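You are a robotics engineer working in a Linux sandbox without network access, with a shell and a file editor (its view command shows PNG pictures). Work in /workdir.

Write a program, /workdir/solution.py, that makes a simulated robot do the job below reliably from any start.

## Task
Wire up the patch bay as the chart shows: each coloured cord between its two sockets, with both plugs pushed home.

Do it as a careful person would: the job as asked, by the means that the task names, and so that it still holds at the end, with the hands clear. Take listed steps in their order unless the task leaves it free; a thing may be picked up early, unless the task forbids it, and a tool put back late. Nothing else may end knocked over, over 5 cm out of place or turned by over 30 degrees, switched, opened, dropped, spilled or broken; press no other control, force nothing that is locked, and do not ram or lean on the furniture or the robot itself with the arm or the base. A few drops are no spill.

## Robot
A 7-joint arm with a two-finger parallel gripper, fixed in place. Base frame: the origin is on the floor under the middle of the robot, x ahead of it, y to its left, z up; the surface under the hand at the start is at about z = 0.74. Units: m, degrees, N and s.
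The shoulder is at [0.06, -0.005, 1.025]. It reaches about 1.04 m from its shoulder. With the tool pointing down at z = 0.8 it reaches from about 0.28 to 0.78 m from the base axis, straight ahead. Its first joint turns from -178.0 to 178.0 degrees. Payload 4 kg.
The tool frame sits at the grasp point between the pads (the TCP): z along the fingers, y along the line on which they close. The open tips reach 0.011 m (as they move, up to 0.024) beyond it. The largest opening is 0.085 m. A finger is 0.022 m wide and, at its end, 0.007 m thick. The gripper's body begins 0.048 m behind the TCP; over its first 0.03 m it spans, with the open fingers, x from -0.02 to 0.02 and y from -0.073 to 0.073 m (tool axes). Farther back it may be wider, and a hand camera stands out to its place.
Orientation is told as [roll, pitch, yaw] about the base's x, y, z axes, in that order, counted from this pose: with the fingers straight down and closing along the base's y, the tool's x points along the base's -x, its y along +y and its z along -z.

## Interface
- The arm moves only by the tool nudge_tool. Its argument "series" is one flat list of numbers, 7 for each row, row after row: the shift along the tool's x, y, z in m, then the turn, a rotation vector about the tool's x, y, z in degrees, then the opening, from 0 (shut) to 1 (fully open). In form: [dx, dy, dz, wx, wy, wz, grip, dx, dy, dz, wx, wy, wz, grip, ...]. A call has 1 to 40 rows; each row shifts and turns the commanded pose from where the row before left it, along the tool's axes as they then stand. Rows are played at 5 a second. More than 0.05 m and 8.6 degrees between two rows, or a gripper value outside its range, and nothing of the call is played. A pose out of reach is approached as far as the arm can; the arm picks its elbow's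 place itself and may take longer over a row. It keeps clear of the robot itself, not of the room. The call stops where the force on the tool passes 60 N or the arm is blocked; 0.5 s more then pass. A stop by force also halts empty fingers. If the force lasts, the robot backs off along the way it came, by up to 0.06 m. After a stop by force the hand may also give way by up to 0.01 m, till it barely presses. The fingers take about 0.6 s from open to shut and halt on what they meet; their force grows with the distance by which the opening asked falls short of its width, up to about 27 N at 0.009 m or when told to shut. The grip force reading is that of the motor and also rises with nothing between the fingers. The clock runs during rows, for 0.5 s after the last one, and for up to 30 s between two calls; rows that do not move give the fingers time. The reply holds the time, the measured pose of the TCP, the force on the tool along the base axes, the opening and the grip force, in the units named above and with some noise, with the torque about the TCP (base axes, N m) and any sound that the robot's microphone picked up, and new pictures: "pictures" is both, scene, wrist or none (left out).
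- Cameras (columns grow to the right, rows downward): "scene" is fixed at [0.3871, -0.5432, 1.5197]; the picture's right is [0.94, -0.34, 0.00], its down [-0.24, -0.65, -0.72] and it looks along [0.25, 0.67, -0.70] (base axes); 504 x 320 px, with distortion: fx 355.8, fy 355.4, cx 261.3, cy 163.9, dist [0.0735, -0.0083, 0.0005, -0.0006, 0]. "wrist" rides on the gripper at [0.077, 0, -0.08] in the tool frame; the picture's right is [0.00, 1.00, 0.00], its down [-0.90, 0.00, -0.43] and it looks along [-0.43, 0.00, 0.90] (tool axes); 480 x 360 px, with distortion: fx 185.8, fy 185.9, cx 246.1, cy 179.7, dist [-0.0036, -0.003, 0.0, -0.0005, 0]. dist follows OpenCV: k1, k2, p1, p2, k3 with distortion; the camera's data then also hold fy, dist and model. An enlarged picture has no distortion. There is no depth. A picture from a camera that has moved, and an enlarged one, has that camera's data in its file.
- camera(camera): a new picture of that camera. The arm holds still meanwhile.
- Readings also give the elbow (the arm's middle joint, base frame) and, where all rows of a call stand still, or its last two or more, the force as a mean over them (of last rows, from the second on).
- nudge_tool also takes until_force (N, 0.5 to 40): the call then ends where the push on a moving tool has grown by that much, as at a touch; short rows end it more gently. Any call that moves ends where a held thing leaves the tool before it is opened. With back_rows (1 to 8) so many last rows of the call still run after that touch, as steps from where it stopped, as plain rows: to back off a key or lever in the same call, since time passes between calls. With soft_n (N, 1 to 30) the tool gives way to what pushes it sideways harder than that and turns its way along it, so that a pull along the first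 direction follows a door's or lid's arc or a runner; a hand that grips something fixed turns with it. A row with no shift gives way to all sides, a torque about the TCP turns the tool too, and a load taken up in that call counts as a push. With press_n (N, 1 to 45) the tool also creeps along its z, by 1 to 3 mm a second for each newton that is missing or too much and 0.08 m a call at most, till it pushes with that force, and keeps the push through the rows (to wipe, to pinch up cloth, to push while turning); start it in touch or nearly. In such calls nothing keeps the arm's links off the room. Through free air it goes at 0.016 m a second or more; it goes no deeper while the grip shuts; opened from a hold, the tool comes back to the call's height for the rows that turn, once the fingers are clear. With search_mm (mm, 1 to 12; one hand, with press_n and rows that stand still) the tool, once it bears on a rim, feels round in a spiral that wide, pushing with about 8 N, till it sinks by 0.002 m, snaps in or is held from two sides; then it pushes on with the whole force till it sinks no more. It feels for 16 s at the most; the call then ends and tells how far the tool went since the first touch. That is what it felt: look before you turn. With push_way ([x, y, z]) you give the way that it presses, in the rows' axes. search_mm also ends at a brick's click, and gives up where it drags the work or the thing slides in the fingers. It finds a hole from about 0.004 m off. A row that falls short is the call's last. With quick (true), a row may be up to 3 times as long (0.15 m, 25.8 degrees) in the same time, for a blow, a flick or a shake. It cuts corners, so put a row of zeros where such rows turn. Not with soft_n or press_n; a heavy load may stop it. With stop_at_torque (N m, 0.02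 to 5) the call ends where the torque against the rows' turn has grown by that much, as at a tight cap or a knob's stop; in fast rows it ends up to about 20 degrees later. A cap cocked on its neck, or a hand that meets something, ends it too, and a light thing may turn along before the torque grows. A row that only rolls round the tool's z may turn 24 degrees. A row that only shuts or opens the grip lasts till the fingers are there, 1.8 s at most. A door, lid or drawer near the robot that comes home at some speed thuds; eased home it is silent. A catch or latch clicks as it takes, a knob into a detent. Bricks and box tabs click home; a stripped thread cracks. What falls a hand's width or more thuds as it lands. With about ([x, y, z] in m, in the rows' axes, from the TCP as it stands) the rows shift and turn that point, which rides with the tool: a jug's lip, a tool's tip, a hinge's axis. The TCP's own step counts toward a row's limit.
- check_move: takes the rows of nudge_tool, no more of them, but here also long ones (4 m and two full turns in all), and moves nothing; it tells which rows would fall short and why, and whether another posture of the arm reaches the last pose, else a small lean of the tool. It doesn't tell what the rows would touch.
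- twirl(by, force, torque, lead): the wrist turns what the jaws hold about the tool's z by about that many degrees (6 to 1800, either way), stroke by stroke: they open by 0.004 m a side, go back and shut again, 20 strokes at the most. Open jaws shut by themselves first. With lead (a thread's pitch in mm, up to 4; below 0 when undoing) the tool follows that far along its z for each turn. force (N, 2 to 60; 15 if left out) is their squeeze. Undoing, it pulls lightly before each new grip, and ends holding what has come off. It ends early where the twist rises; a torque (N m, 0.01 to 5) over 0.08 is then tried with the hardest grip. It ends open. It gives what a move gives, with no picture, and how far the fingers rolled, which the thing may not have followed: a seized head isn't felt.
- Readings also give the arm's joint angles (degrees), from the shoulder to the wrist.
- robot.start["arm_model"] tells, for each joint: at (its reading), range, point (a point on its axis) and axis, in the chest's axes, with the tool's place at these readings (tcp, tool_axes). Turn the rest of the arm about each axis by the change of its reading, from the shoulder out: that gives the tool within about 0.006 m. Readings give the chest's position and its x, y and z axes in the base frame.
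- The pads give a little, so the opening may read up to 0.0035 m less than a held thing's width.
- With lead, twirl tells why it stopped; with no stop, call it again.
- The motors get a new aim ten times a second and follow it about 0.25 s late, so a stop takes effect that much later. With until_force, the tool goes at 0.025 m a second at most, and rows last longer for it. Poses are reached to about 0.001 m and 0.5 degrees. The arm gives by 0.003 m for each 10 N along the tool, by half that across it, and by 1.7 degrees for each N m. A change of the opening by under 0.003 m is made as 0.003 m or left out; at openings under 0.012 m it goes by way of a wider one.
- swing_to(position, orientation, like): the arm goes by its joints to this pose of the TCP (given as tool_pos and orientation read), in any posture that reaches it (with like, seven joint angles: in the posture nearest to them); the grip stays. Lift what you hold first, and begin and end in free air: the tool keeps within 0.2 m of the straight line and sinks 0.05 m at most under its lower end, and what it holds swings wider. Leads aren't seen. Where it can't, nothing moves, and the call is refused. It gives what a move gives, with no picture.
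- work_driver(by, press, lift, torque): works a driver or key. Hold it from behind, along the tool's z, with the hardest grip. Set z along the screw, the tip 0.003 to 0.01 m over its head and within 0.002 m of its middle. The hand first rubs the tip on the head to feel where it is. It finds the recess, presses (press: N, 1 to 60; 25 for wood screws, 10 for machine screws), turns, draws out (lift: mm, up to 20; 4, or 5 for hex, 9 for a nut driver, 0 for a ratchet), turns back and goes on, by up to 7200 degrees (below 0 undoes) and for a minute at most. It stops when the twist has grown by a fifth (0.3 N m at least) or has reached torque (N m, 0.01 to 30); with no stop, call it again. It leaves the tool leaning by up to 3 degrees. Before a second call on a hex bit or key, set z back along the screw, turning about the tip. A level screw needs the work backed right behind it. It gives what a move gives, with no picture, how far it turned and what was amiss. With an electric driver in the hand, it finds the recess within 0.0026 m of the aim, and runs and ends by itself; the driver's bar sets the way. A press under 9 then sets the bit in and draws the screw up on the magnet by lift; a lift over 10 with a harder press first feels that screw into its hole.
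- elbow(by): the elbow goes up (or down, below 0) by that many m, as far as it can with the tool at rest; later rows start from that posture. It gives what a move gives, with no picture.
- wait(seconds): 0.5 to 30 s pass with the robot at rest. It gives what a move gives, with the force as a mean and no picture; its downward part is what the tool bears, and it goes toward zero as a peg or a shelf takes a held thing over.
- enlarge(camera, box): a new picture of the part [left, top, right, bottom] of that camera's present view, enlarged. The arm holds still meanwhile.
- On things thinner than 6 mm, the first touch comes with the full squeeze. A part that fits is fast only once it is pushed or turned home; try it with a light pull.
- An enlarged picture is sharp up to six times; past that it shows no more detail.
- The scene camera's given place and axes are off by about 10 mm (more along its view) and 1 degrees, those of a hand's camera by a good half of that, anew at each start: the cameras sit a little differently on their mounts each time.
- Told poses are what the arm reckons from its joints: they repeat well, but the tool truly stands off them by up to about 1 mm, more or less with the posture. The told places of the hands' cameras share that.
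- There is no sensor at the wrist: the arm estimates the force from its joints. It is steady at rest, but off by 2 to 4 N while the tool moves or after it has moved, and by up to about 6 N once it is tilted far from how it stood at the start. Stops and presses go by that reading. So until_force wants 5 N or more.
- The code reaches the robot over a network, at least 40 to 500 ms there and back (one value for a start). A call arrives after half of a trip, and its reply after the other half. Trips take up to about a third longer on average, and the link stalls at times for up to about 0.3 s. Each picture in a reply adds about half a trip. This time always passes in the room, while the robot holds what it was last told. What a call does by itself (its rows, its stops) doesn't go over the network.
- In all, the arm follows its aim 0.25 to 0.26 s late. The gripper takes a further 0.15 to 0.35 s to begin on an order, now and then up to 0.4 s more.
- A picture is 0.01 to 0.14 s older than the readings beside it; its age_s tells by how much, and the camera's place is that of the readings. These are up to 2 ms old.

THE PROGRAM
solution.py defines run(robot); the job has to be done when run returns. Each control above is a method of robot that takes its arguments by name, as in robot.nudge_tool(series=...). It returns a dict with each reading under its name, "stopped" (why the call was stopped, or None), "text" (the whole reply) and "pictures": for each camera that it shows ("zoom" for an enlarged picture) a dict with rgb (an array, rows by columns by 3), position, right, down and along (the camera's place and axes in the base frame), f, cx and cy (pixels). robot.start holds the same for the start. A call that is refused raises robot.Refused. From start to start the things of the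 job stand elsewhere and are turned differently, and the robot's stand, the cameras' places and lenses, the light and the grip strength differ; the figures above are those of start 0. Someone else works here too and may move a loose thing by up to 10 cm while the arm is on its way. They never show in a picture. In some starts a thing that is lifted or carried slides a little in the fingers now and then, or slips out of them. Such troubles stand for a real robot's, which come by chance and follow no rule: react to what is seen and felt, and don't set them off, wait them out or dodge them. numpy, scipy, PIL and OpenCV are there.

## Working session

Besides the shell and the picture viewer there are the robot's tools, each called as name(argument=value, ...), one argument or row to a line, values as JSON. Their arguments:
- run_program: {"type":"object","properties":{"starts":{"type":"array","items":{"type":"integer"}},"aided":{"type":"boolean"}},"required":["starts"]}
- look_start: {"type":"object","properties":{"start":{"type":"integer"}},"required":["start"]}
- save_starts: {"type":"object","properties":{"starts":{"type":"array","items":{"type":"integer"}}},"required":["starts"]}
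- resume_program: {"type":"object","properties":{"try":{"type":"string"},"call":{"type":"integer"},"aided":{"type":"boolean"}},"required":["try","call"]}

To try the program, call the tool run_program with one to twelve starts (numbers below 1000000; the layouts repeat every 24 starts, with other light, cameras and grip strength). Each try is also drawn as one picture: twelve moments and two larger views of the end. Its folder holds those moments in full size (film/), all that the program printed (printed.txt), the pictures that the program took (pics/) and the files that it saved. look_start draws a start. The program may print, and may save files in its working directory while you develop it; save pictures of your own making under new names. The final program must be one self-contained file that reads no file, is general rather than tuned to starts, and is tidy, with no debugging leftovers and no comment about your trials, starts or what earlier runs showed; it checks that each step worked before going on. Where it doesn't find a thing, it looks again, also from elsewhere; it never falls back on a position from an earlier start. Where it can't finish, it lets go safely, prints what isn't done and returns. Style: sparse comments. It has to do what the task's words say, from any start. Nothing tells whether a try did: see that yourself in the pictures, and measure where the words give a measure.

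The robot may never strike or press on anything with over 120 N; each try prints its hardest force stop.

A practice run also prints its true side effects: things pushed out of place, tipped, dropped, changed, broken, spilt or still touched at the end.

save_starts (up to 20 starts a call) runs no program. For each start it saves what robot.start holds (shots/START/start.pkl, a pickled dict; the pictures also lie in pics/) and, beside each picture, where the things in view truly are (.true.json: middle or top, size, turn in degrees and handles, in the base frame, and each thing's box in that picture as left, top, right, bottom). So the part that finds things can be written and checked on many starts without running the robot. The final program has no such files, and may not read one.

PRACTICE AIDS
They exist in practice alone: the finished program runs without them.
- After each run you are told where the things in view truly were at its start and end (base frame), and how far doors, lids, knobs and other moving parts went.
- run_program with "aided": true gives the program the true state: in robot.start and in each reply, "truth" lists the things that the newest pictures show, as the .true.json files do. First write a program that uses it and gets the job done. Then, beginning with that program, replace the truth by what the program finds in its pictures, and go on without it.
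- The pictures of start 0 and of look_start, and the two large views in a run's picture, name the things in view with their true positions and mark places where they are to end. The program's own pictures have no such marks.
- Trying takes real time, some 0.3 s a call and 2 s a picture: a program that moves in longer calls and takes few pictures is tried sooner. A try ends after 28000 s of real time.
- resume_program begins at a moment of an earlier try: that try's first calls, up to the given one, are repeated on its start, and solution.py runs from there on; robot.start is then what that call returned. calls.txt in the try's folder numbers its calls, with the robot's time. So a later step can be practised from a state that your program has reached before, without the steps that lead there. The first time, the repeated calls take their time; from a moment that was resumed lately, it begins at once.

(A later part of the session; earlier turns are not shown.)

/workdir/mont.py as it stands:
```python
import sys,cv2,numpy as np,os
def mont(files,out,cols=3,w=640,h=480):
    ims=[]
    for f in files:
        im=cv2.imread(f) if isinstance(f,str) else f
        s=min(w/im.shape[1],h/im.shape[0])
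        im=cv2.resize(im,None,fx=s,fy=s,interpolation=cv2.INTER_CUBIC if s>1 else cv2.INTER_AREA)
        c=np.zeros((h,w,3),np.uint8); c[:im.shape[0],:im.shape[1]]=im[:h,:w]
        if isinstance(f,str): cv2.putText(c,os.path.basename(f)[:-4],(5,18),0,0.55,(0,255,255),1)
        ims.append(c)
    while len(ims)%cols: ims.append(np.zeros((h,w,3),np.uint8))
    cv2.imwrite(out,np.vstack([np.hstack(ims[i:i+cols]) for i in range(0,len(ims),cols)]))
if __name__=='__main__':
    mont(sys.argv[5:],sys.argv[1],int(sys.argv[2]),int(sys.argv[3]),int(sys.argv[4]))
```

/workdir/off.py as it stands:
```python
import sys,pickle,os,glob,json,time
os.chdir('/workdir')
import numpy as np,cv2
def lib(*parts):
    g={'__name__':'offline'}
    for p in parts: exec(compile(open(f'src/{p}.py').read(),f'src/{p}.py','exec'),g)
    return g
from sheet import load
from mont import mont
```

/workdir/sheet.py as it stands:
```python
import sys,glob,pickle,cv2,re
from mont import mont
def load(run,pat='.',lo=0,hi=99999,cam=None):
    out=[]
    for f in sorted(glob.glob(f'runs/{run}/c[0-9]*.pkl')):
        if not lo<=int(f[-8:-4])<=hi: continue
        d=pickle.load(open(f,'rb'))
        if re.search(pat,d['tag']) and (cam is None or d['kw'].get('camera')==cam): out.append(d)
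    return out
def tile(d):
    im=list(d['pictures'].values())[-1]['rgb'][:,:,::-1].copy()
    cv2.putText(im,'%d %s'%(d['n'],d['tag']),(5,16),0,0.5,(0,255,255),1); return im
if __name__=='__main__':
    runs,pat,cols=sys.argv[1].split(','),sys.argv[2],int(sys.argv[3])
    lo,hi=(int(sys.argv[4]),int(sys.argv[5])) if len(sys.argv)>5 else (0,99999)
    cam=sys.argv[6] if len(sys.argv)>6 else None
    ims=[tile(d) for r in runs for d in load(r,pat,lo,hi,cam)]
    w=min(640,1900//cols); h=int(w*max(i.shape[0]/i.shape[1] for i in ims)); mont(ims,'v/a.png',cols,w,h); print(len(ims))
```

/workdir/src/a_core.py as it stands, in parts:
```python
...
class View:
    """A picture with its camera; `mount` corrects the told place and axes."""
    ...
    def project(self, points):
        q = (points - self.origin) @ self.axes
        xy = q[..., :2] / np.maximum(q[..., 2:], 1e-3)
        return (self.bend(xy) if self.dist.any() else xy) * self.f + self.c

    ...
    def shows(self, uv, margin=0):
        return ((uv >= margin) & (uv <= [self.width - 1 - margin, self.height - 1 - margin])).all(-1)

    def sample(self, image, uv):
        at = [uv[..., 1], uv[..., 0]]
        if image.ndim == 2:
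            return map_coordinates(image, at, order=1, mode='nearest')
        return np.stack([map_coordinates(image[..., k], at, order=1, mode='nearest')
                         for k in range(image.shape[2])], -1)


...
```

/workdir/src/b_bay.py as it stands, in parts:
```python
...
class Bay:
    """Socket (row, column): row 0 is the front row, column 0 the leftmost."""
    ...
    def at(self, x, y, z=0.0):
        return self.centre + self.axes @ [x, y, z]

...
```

View /workdir/start0/pics/000_scene.png

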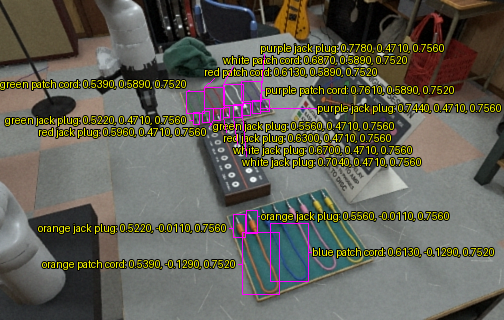

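```bash
cd /workdir && python3 sheet.py 006_start0,006_start4,006_start23 mats 4 && ls runs/007_start0 | head -50; cat runs/007_start0/log.txt | cut -c1-260 | tail -30
```

```text
24
c0007.pkl
c0009.pkl
c0011.pkl
c0013.pkl
c0015.pkl
c0017.pkl
c0019.pkl
c0021.pkl
c0024.pkl
c0025.pkl
c0032.pkl
c0037.pkl
c0038.pkl
calls.txt
film
film.png
log.txt
pics
printed.txt
solution.py
  #12 nudge t=34.8 p=[0.4279, 0.0575, 1.0294] o=[0.0, -0.1, 89.9] F=[0.1, -1.2, -0.4] w=0.0139 q=[9, 10, 1, 98, 0, 71, -98] real 4/53 
  #13 enlarge picture lower
  #14 nudge t=37.1 p=[0.4359, 0.1082, 0.95] o=[-0.1, -0.1, 90.0] F=[-2.5, -2.0, -0.9] w=0.0139 q=[15, 17, -1, 105, 0, 58, -106] real 4/58 
  #15 enlarge picture lower
  #16 nudge t=39.4 p=[0.4433, 0.1578, 0.87] o=[0.0, 0.1, 90.3] F=[-2.2, -1.1, -0.8] w=0.0139 q=[20, 27, -3, 108, 2, 46, -114] real 5/65 
  #17 enlarge picture lower
  #18 nudge t=41.5 p=[0.4511, 0.137, 0.7997] o=[0.0, 0.0, 90.3] F=[-1.5, -0.8, -0.1] w=0.0139 q=[18, 35, -2, 112, 2, 34, -111] real 4/70 
  #19 enlarge picture lower
  #20 nudge t=43.3 p=[0.4551, 0.1078, 0.7642] o=[0.0, 0.0, 90.3] F=[-0.4, 2.4, 3.9] w=0.0139 q=[14, 39, -2, 114, 2, 28, -107] real 3/74 
  #21 enlarge picture lower
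  #22 nudge t=45.3 p=[0.4547, 0.1075, 0.7642] o=[0.1, 0.0, 90.3] F=[-0.04, 1.3, -0.42] w=0.0295 q=[14, 39, -2, 114, 2, 28, -107] real 3/78 
  #23 nudge t=47.3 p=[0.4559, 0.1068, 0.965] o=[0.0, 0.0, 90.3] F=[-1.1, -0.3, -2.5] w=0.0295 q=[14, 18, -1, 100, 0, 62, -105] real 3/81 
  #24 enlarge picture laid
  #25 enlarge picture laid
[(array([0.488, 0.084, 0.751]), array([ 0.94, -0.32,  0.09])), (array([0.4  , 0.082, 0.747]), array([-0.52, -0.86,  0.  ]))]
swing -90.0 -7.940325142777089
  #26 nudge t=49.4 p=[0.4569, 0.1067, 1.0007] o=[0.0, 0.0, 90.3] F=[0.3, -1.6, -1.2] w=0.0267 q=[14, 17, -1, 95, 0, 68, -105] real 1/84 
  #27 swing t=58.2 p=[0.4347, 0.1029, 1.0202] o=[0.1, 64.9, 161.3] F=[-1.9, -2.4, 0.8] w=0.0267 q=[24, 18, -44, 142, -92, -76, 27] real 6/90 
  #28 nudge t=60.8 p=[0.4352, 0.1038, 0.9621] o=[-0.1, 64.8, 160.9] F=[-3.0, -3.3, 0.7] w=0.0267 q=[13, 54, -76, 145, -90, -118, 10] real 2/93 out of reach, approached as far as the arm can: row 3 (row 3: joint 4, 6 at its end (1 is at the shoulder); short by 
  #29 nudge t=61.9 p=[0.4363, 0.105, 0.9501] o=[0.1, 64.9, 160.6] F=[-1.6, -3.1, 0.9] w=0.0267 q=[14, 56, -73, 145, -89, -118, 8] real 1/93 out of reach, approached as far as the arm can: row 2 (row 2: joint 4, 6 at its end (1 is at the shoulder); short by 0.0
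  #30 nudge t=63.4 p=[0.4363, 0.105, 0.9502] o=[0.0, 64.9, 160.5] F=[-1.66, -3.1, 0.86] w=0.0000 q=[14, 56, -73, 145, -89, -118, 8] real 1/95 
  #31 nudge t=70.7 p=[0.3477, 0.2152, 0.876] o=[0.3, -29.9, -0.2] F=[-2.0, -2.0, 1.8] w=0.0000 q=[12, 30, -61, 137, -98, -54, -136] real 7/101 
  #32 enlarge picture hover
  #33 nudge t=72.3 p=[0.3474, 0.2146, 0.8289] o=[0.2, -29.8, -0.1] F=[-2.0, -3.8, -0.4] w=0.0000 q=[18, 39, -55, 140, -86, -57, -149] real 1/104 
  #34 nudge t=93.8 p=[0.3523, 0.2152, 0.7658] o=[1.0, -30.0, -0.4] F=[-2.33, -0.98, 5.83] w=0.0000 q=[24, 52, -46, 142, -69, -62, -164] real 21/125 the tool went since the first touch: [0.0053, 0.0001, 0.0]
  #35 nudge t=95.5 p=[0.3521, 0.2154, 0.7662] o=[1.1, -30.0, -0.4] F=[-1.5, -0.78, 0.79] w=0.0239 q=[24, 52, -46, 142, -69, -62, -164] real 2/126 
  #36 nudge t=97.8 p=[0.3277, 0.2137, 0.9762] o=[0.2, -29.8, -0.3] F=[-2.1, -2.6, -2.2] w=0.0239 q=[-15, 15, -88, 128, -124, -56, -107] real 2/128 
  #37 enlarge picture in
  #38 enlarge picture in
[(array([0.488, 0.084, 0.751]), array([ 0.94, -0.32,  0.09])), (array([0.4  , 0.082, 0.747]), array([-0.52, -0.86,  0.  ]))]
```

View /workdir/v/a.png

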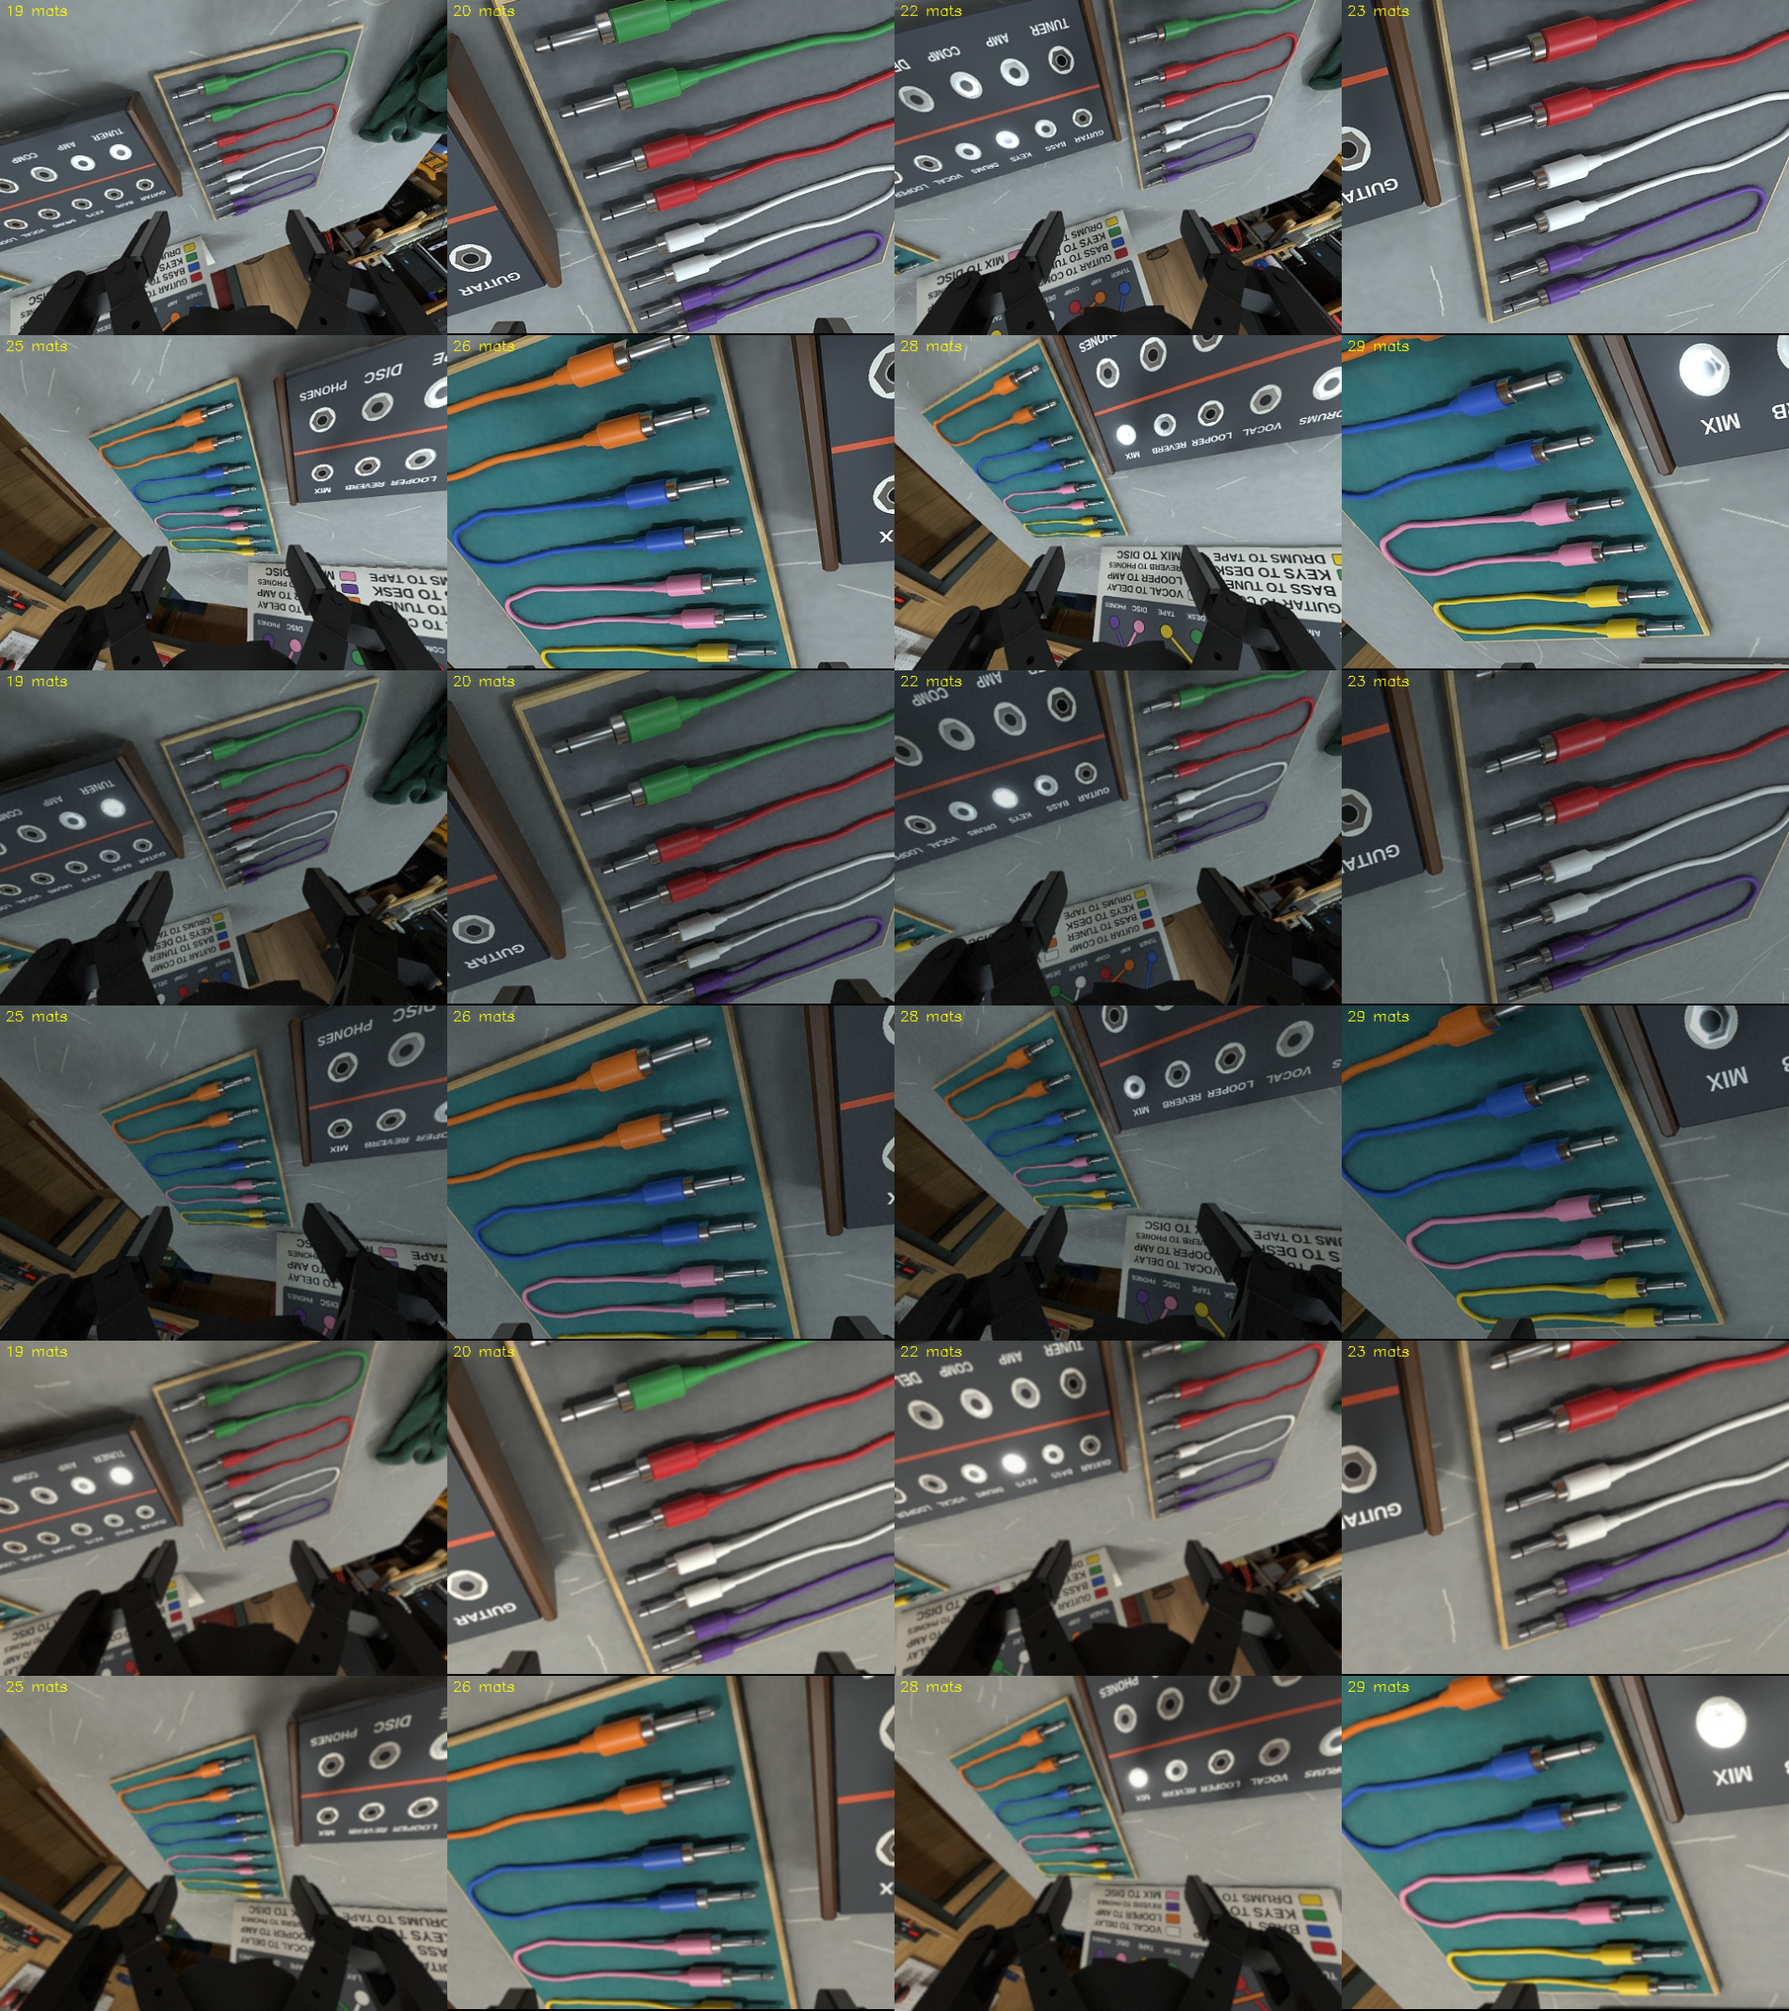

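```bash
cd /workdir && python3 sheet.py 007_start9,007_start14,007_start23 'laid|hover|in|hang' 4 && cp v/a.png v/b.png && python3 sheet.py 006_start0,006_start4,006_start23 chart 4
```

```text
17
6
```

View /workdir/v/b.png

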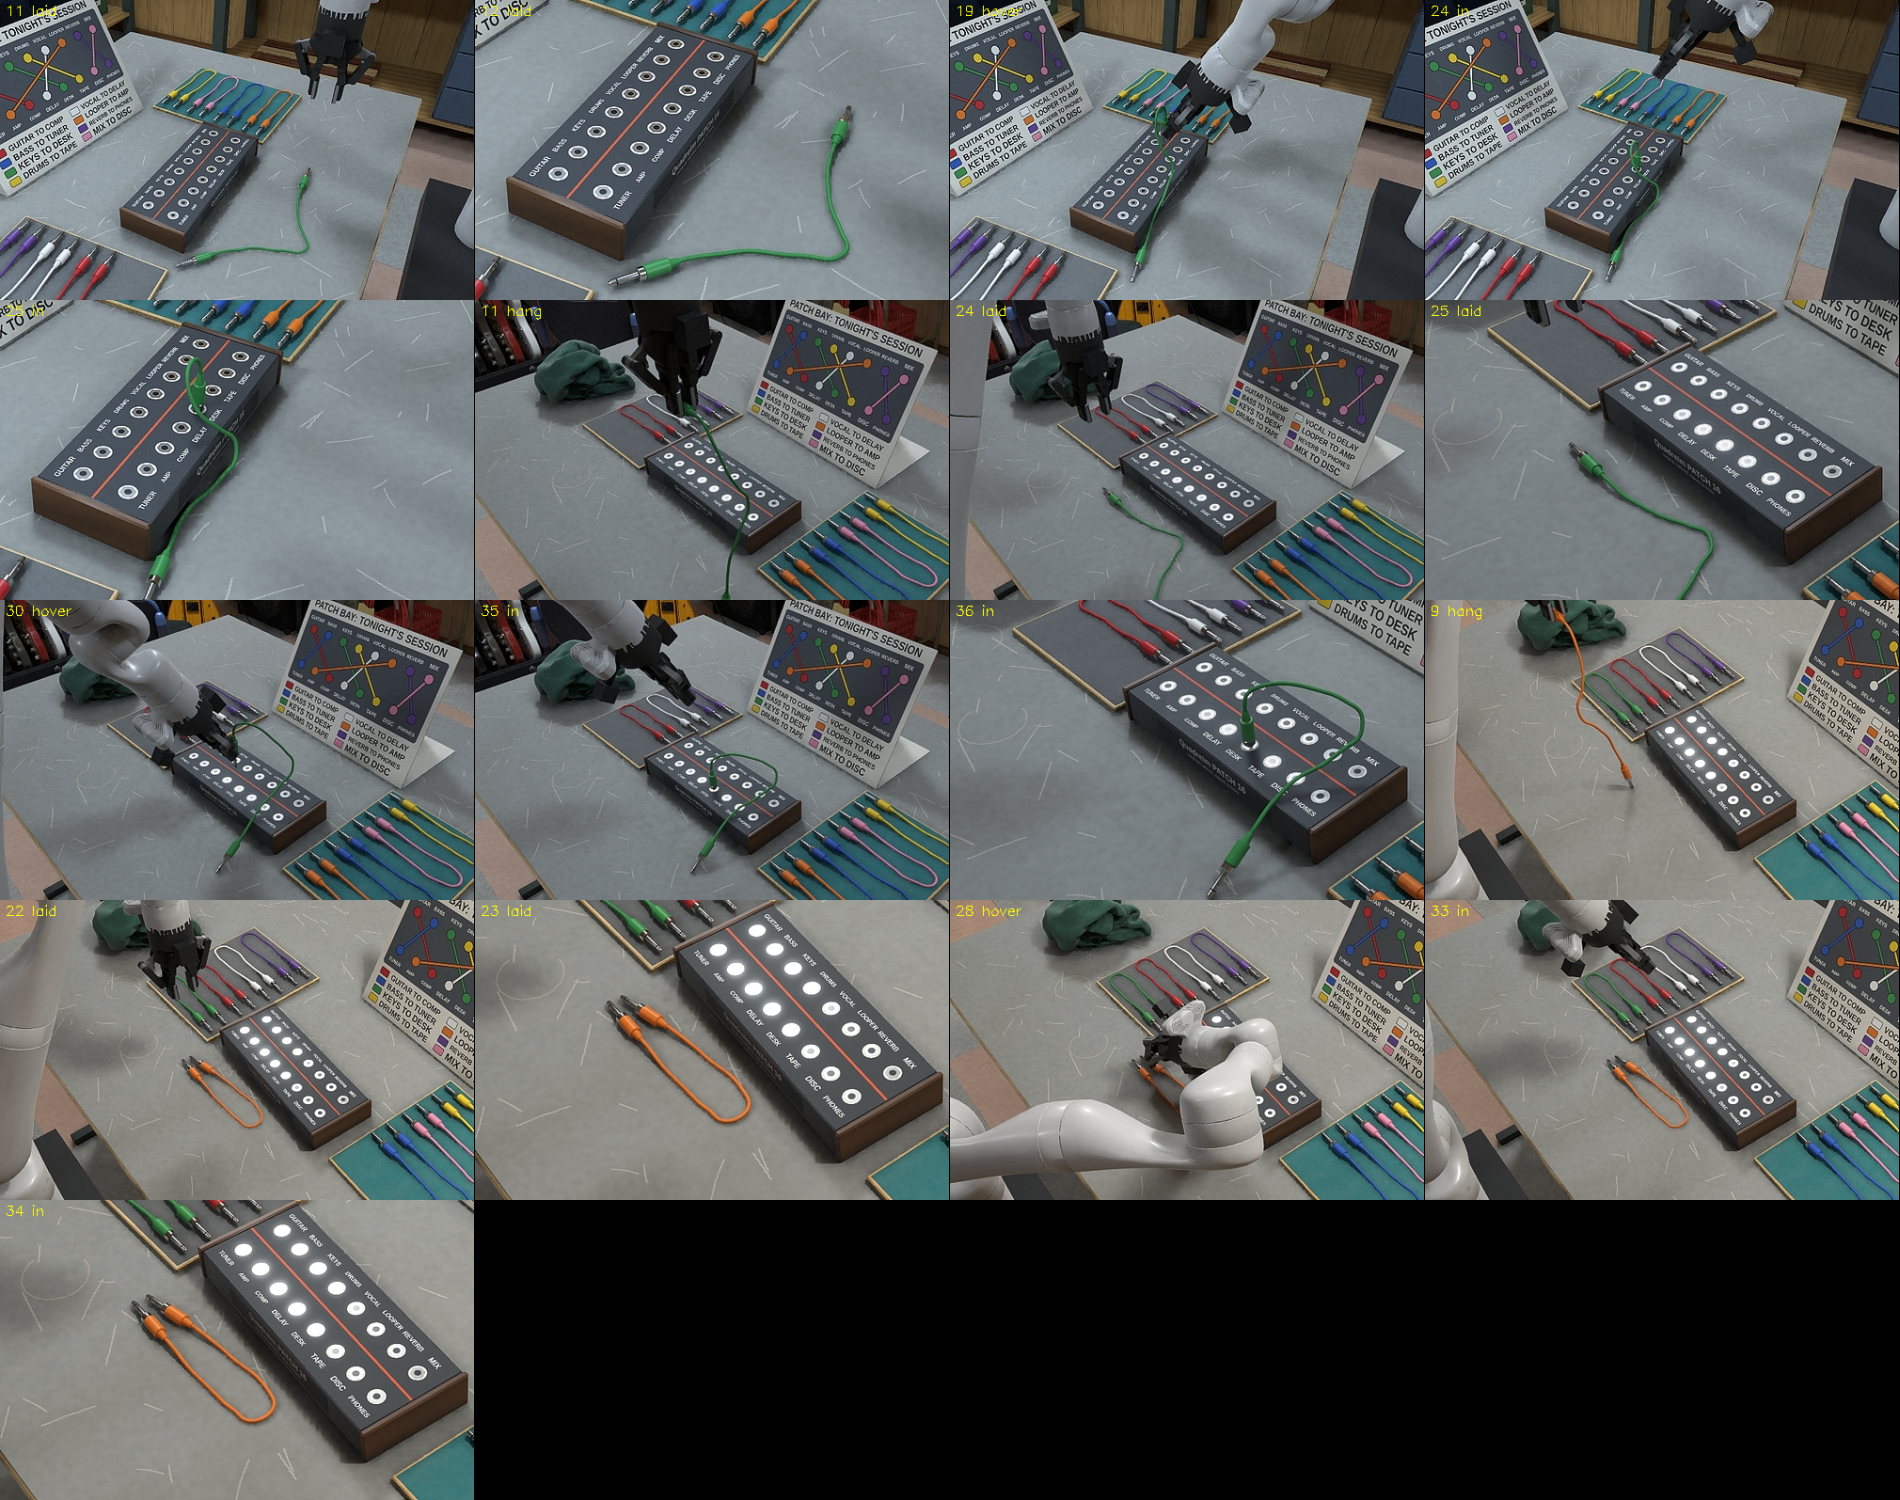

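View /workdir/v/a.png

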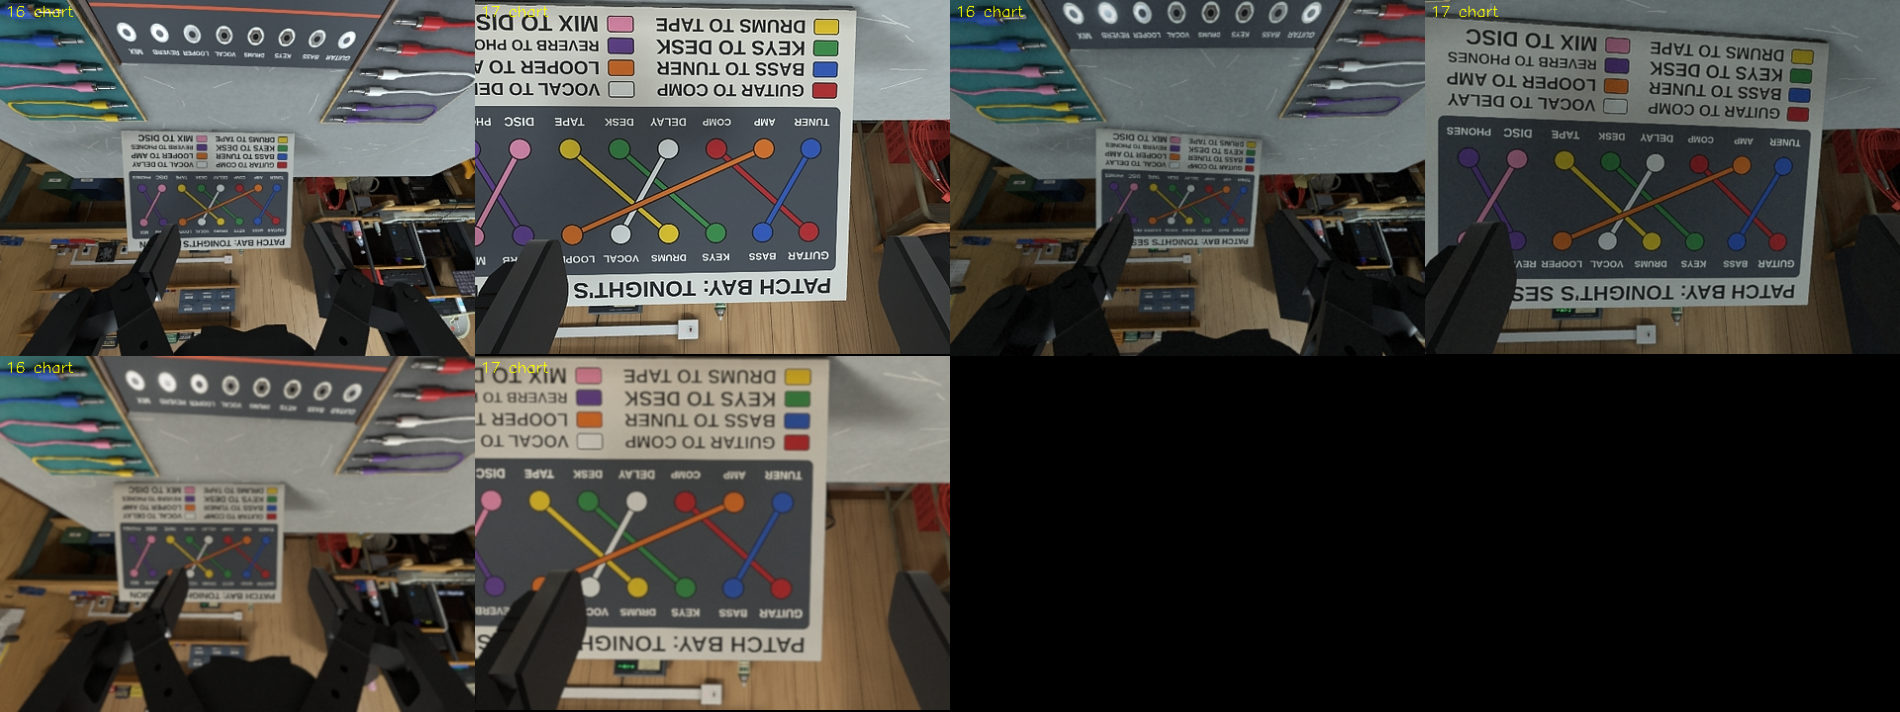

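```bash
cd /workdir && ls runs/005_start0 runs/005_start0/pics runs/004_start0/pics | head -120 | tr '\n' ' '; python3 -c "
import pickle
s=pickle.load(open('shots/0/start.pkl','rb')); print(s['arm_model']['range']); print(s.keys()); print(s['text'][:1500])
"; cat runs/005_start0/calls.txt | cut -c1-150 | head -60
```

```text
runs/004_start0/pics: 000_scene.json 000_scene.png 000_wrist.json 000_wrist.png 001_wrist.json 001_wrist.png 002_wrist.json 002_wrist.png 003_wrist.json 003_wrist.png 005_wrist.json 005_wrist.png 006_wrist.json 006_wrist.png 008_wrist.json 008_wrist.png 009_wrist.json 009_wrist.png 011_wrist.json 011_wrist.png 012_scene.json 012_scene.png 012_wrist.json 012_wrist.png 013_zoom.json 013_zoom.png 021_scene.json 021_scene.png 021_wrist.json 021_wrist.png 022_zoom.json 022_zoom.png 023_zoom.json 023_zoom.png 024_scene.json 024_scene.png 024_wrist.json 024_wrist.png 025_zoom.json 025_zoom.png 026_zoom.json 026_zoom.png 027_scene.json 027_scene.png 027_wrist.json 027_wrist.png 028_scene.json 028_scene.png 028_wrist.json 028_wrist.png 029_zoom.json 029_zoom.png 031_scene.json 031_scene.png 031_wrist.json 031_wrist.png  runs/005_start0: calls.txt film film.png log.pkl pics printed.txt solution.py  runs/005_start0/pics: 000_scene.json 000_scene.png 000_wrist.json 000_wrist.png 001_wrist.json 001_wrist.png 002_wrist.json 002_wrist.png 004_zoom.json 004_zoom.png 005_wrist.json 005_wrist.png 006_wrist.json 006_wrist.png 007_zoom.json 007_zoom.png 008_zoom.json 008_zoom.png 009_wrist.json 009_wrist.png 011_zoom.json 011_zoom.png 012_wrist.json 012_wrist.png 013_zoom.json 013_zoom.png 014_zoom.json 014_zoom.png 015_wrist.json 015_wrist.png 017_zoom.json 017_zoom.png 018_zoom.json 018_zoom.png 019_wrist.json 019_wrist.png 020_zoom.json 020_zoom.png 023_wrist.json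 023_wrist.png 024_scene.json 024_scene.png 024_wrist.json 024_wrist.png 025_zoom.json 025_zoom.png [[-175.0, 175.0], [-126.0, 126.0], [-175.0, 175.0], [2.0, 145.0], [-175.0, 175.0], [-117.0, 117.0], [-175.0, 175.0]]
dict_keys(['stopped', 'text', 'clock', 'tool_pos', 'orientation', 'wrist_force', 'moment', 'gripper_width', 'finger_force', 'joint angles', 'elbow', 'chest position', 'chest axes', 'pictures', 'arm_model'])
clock: 0.0
tool_pos: [0.3816, 0.1781, 1.0132]
orientation: [0.0, 0.0, 0.0]
wrist_force: [0.0, 0.0, 0.0]
moment: [0.0, 0.0, 0.0]
gripper_width: 0.0853
finger_force: 0.1
joint angles: [0.5, 13.2, -34.8, 100.4, 8.0, 68.9, 142.5]
elbow: [0.1529, -0.006, 1.435]
chest position: [0.0001, 0.0, 1.0248]
chest axes: [[1.0, -0.0002, 0.0], [0.0002, 1.0, 0.0], [0.0, 0.0, 1.0]]
1 3.6 s nudge_tool
2 5.3 s nudge_tool
3 5.6 s enlarge
4 7.0 s nudge_tool
5 8.6 s nudge_tool
6 9.0 s enlarge
7 9.3 s enlarge
8 15.1 s nudge_tool
9 15.4 s enlarge
10 16.9 s nudge_tool
11 17.2 s enlarge
12 17.5 s enlarge
13 23.1 s nudge_tool
14 23.4 s enlarge
15 23.8 s enlarge
16 26.6 s nudge_tool
17 26.9 s enlarge
18 29.1 s nudge_tool
19 30.8 s nudge_tool
20 32.8 s nudge_tool
21 33.3 s enlarge
```

```bash
cd /workdir && python3 mont.py v/a.png 4 475 356 runs/005_start0/pics/0{02_wrist,04_zoom,05_wrist,06_wrist,07_zoom,09_wrist,12_wrist,13_zoom,15_wrist,17_zoom,19_wrist,20_zoom}.png
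```

```text
(no output)
```

View /workdir/v/a.png

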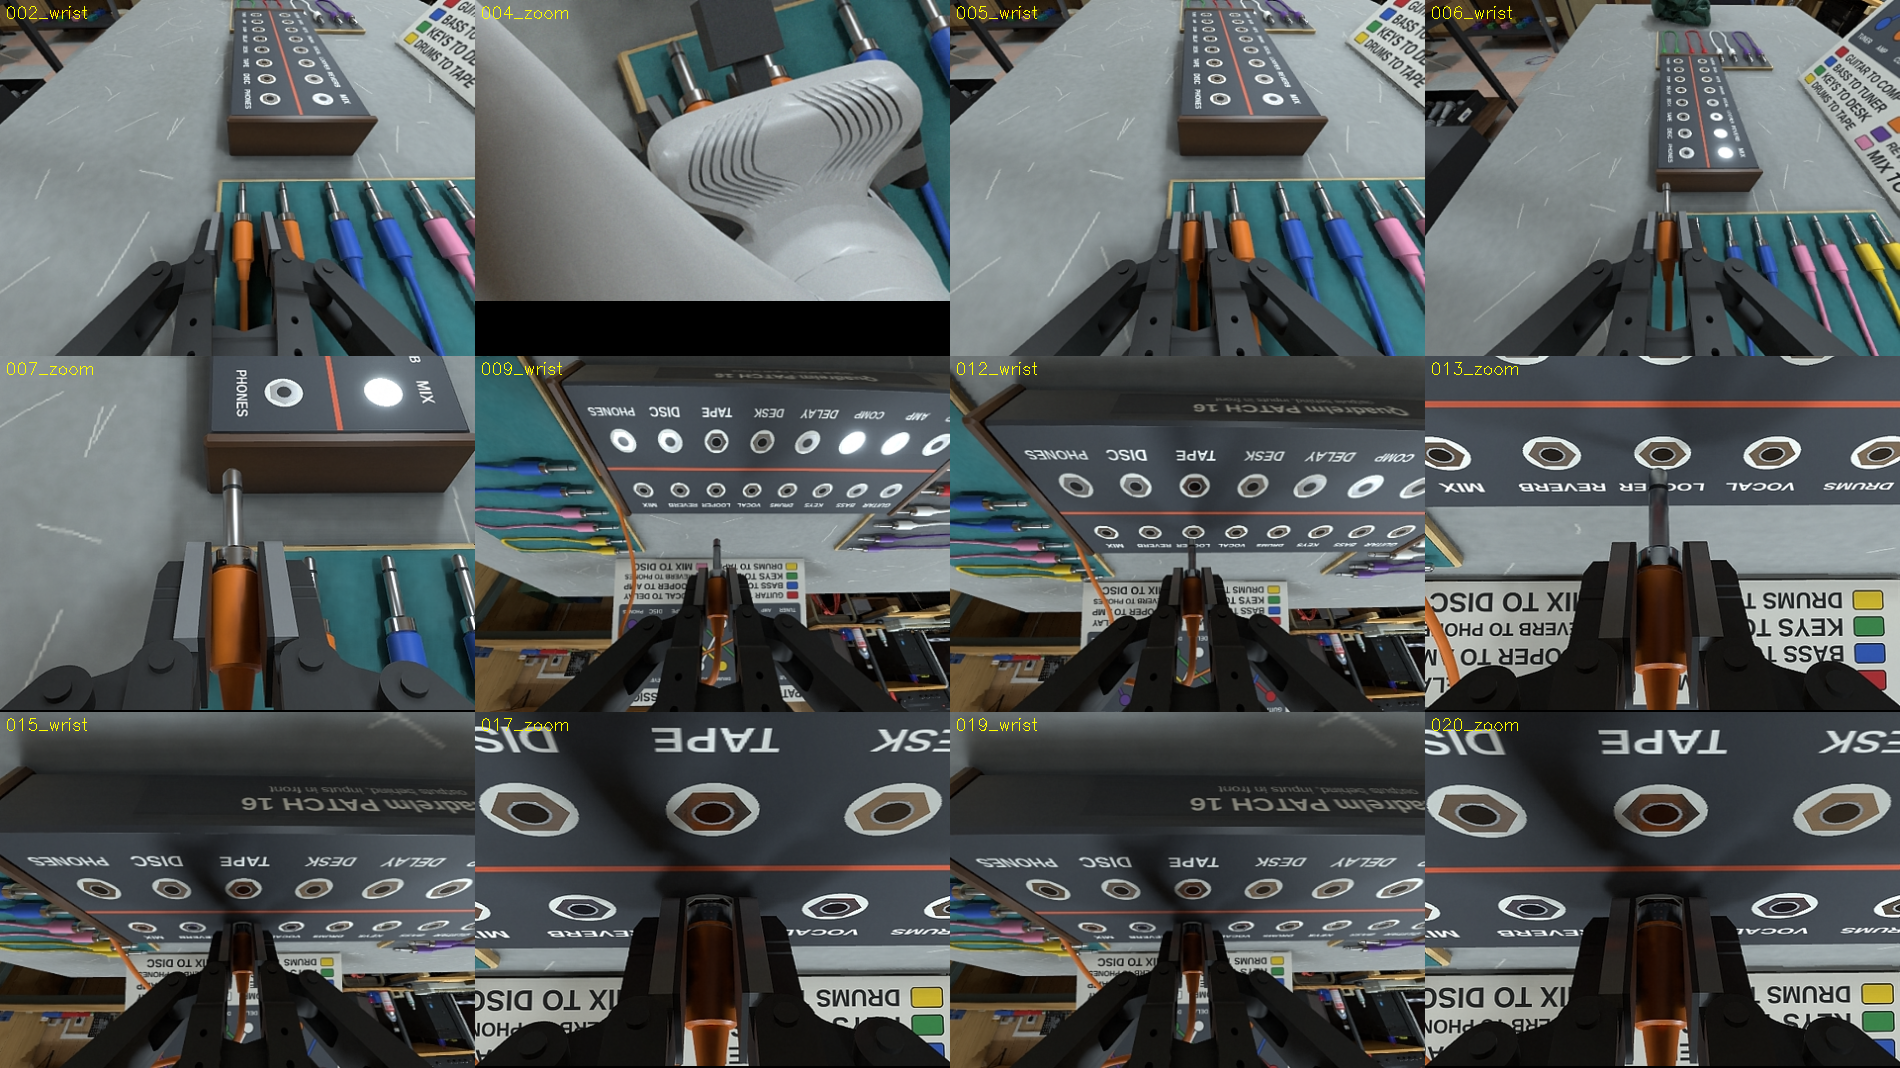

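```bash
cd /workdir && sed -i 's/^BAY_HEIGHT, NUT_HEIGHT = .*/BAY_HEIGHT, NUT_HEIGHT = 0.045, 0.002/; s/^MAT_HEIGHT = .*/MAT_HEIGHT = 0.009/; s/^PAD_END, PAD_HALF = .*/PAD_END, PAD_HALF = 0.0237, 0.011/' src/a_core.py
cat > t_col.py <<'E'
from off import *
globals().update(lib('a_core','b_bay','dev'))
names='red orange yellow green blue purple pink white'.split()
def hs(rgb):
    a=rgb[...,0]-(rgb[...,1]+rgb[...,2])/2; b=(rgb[...,1]-rgb[...,2])*0.866; v=rgb.max(-1)
    return np.degrees(np.arctan2(b,a))%360, np.hypot(a,b)/v, v
S={n:[] for n in names+['matL','matR']}
for st in (0,4,9,14,19,23):
    mount,c,yaw=pickle.load(open(f'runs/006_start{st}/cal.pkl','rb')); bay=Bay(c,yaw)
    v=View(load(f'006_start{st}','cal')[0]['pictures']['wrist'],mount)
    P=np.array([bay.at(x,y,-0.045) for x in np.arange(-0.2,-0.09,0.01) for y in np.arange(-0.15,0.15,0.01)])
    uv=v.project(P); g=np.median(v.sample(v.rgb.astype(float),uv[v.shows(uv)]),0); print(st,g)
    tr=pickle.load(open(f'shots/{st}/start.pkl','rb'))
    for d in load(f'006_start{st}','mats',cam='wrist'):
        if 'zoom' not in d['pictures']: continue
        v=View(d['pictures']['zoom'],mount); im=v.rgb/g
        for i,n in enumerate('green red white purple orange blue pink yellow'.split()):
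          for k in (0,1):
            side=1 if i<4 else -1
            x0={0:.522,4:.522,9:.522,14:.522,19:.572,23:.572}[st]
            J=json.load(open(glob.glob(f'shots/{st}/pics/*scene.true.json')[0])); J=J if isinstance(J,list) else J.get('things',J)
            gp=sorted([t['centre'] for t in J if t['name']==('green' if side>0 else 'orange')+' jack plug'])
            if len(gp)<2: continue
            C=np.array(gp[k])+[0.074*(i%4),0,0]
            Q=np.array([C+[dx,side*s,0] for dx in np.linspace(-.005,.005,6) for s in np.linspace(.005,.022,5)])
            uv=v.project(Q)
            if v.shows(uv).all():
                S[n].append(v.sample(im,uv))
                uv=v.project(Q*[0,1,1]+[C[0]+(0.018 if k else -0.018),0,-0.007]); S['matL' if side>0 else 'matR'].append(v.sample(im,uv))
for n in S:
    if not S[n]: continue
    h,s,v=hs(np.concatenate(S[n])); m=np.median(h); h=(h-m+180)%360-180+m
    print(n,len(S[n]),np.percentile(h,[2,20,50,80,98]).round(),np.percentile(s,[2,20,50,80,98]).round(2),np.percentile(v,[2,20,50,80,98]).round(2))
E
python3 t_col.py
```

```text
0 [148.57309141 158.63090387 159.02565478]
4 [84.18504305 92.41664953 92.0280573 ]
9 [130.57191197 140.15525332 142.03431079]
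14 [137.86453207 148.85320711 150.04981328]
19 [143.80854768 142.06333581 131.18630723]
23 [140.90141459 139.4703829  129.26397618]
red 23 [356. 358. 358. 359. 370.] [0.14 0.59 0.68 0.72 0.77] [0.64 1.01 1.25 1.45 1.85]
orange 12 [19. 21. 23. 24. 25.] [0.47 0.62 0.7  0.73 0.75] [0.88 1.31 1.52 1.68 2.02]
yellow 16 [-34.  47.  48.  49. 186.] [0.02 0.51 0.69 0.75 0.78] [0.46 0.95 1.35 1.64 1.87]
green 9 [123. 130. 131. 132. 134.] [0.34 0.43 0.47 0.49 0.53] [0.57 0.88 0.99 1.2  1.33]
blue 24 [222. 224. 224. 225. 376.] [0.09 0.54 0.63 0.66 0.7 ] [0.55 0.88 1.22 1.41 1.69]
purple 22 [261. 264. 265. 269. 381.] [0.03 0.35 0.42 0.45 0.48] [0.52 0.71 0.94 1.12 1.53]
pink 24 [247. 333. 335. 337. 378.] [0.06 0.28 0.33 0.35 0.38] [0.54 0.97 1.39 1.67 2.  ]
white 24 [230. 258. 340. 368. 389.] [0.01 0.01 0.02 0.04 0.11] [0.72 1.1  1.49 1.71 1.98]
matL 78 [196. 219. 228. 263. 391.] [0.02 0.04 0.05 0.07 0.44] [0.35 0.69 0.8  0.9  1.64]
matR 76 [ 34. 185. 186. 186. 301.] [0.12 0.45 0.48 0.49 0.54] [0.62 0.72 0.8  0.87 1.47]
```

```bash
cd /workdir && python3 - <<'E'
from off import *
import collections
C=collections.Counter()
for f in glob.glob('runs/*/c[0-9]*.pkl'):
    d=pickle.load(open(f,'rb'))
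    for t in d['truth'] or []: C[t['name']]+=1
for f in glob.glob('shots/*/pics/*true.json'):
    J=json.load(open(f)); J=J if isinstance(J,list) else J.get('things',J)
    for t in J: C[t['name']]+=1
print(C)
d=load('007_start14','in')[-1]
for t in d['truth'][:5]: print(t)
E
tail -12 runs/007_start14/printed.txt | cut -c1-400; grep -A3 'picture hover' runs/007_start14/log.txt | cut -c1-420;  grep -A3 'picture hover' runs/007_start9/log.txt | cut -c1-420
```

```text
Counter({'orange jack plug': 188, 'green jack plug': 188, 'red jack plug': 188, 'white jack plug': 188, 'purple jack plug': 188, 'orange patch cord': 94, 'green patch cord': 94, 'red patch cord': 94, 'white patch cord': 94, 'purple patch cord': 94, 'blue patch cord': 94})
{'name': 'orange patch cord', 'centre': [0.539, -0.129, 0.752], 'corners': [[0.55, -0.203, 0.751], [0.556, -0.047, 0.756], [0.522, -0.047, 0.756], [0.523, -0.2, 0.751]], 'top_z': 0.756}
{'name': 'orange jack plug', 'centre': [0.522, -0.011, 0.756], 'size': [0.014, 0.014, 0.072], 'yaw': -179.0, 'tilt': 90, 'foot_top_z': [0.749, 0.763]}
{'name': 'orange jack plug', 'centre': [0.556, -0.011, 0.756], 'size': [0.014, 0.014, 0.072], 'yaw': -180.0, 'tilt': 90, 'foot_top_z': [0.749, 0.763]}
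{'name': 'green patch cord', 'centre': [0.573, 0.149, 0.829], 'corners': [[0.629, 0.124, 0.845], [0.552, 0.218, 0.831], [0.478, 0.123, 0.773], [0.618, 0.113, 0.824]], 'top_z': 0.868}
{'name': 'green jack plug', 'centre': [0.552, 0.219, 0.795], 'size': [0.014, 0.014, 0.072], 'yaw': -158.0, 'tilt': 1, 'foot_top_z': [0.759, 0.831]}
  #30 enlarge picture hover
  #31 nudge t=59.9 p=[0.5344, 0.219, 0.8455] o=[0.2, -29.7, 0.2] F=[-1.5, -1.3, -2.1] w=0.0132 q=[37, 32, 4, 116, 65, 15, 85] real 4/107 
  #32 nudge t=64.5 p=[0.5328, 0.2185, 0.8123] o=[0.7, -32.8, -0.4] F=[-2.05, -2.25, 5.82] w=0.0132 q=[67, 44, 46, 122, 69, -12, 71] real 17/124 the tool went since the first touch: [-0.0019, 0.0, -0.0162] | stops so far: 1, the hardest at 60 N | stopped in row 20: the force on the tool passed its limit at 60 N (the readings are from after the stop); the commanded pose is now the measured one
  #33 nudge t=65.8 p=[0.5328, 0.2185, 0.8123] o=[0.7, -32.8, -0.4] F=[-1.14, -0.32, 0.1] w=0.0240 q=[67, 44, 46, 122, 69, -12, 71] real 3/126 stops so far: 1, the hardest at 60 N
  #19 enlarge picture hover
  #20 nudge t=40.8 p=[0.5262, 0.1149, 0.8464] o=[0.0, -29.8, 0.1] F=[-0.9, 0.2, -1.0] w=0.0143 q=[26, 28, 7, 127, -71, -7, -128] real 4/69 
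  #21 nudge t=46.3 p=[0.5254, 0.1158, 0.8127] o=[0.0, -30.6, 1.3] F=[-2.71, 1.99, 5.77] w=0.0143 q=[12, 34, -11, 128, -54, -19, -142] real 21/90 the tool went since the first touch: [-0.0003, -0.0001, -0.0099] | stopped in row 20: it sank and bears again, or is held from two sides; the commanded pose is now the measured one
  #22 nudge t=47.5 p=[0.5253, 0.1157, 0.8126] o=[0.0, -30.6, 1.3] F=[-2.52, 1.55, 0.0] w=0.0240 q=[12, 34, -11, 128, -54, -19, -142] real 3/93 
```

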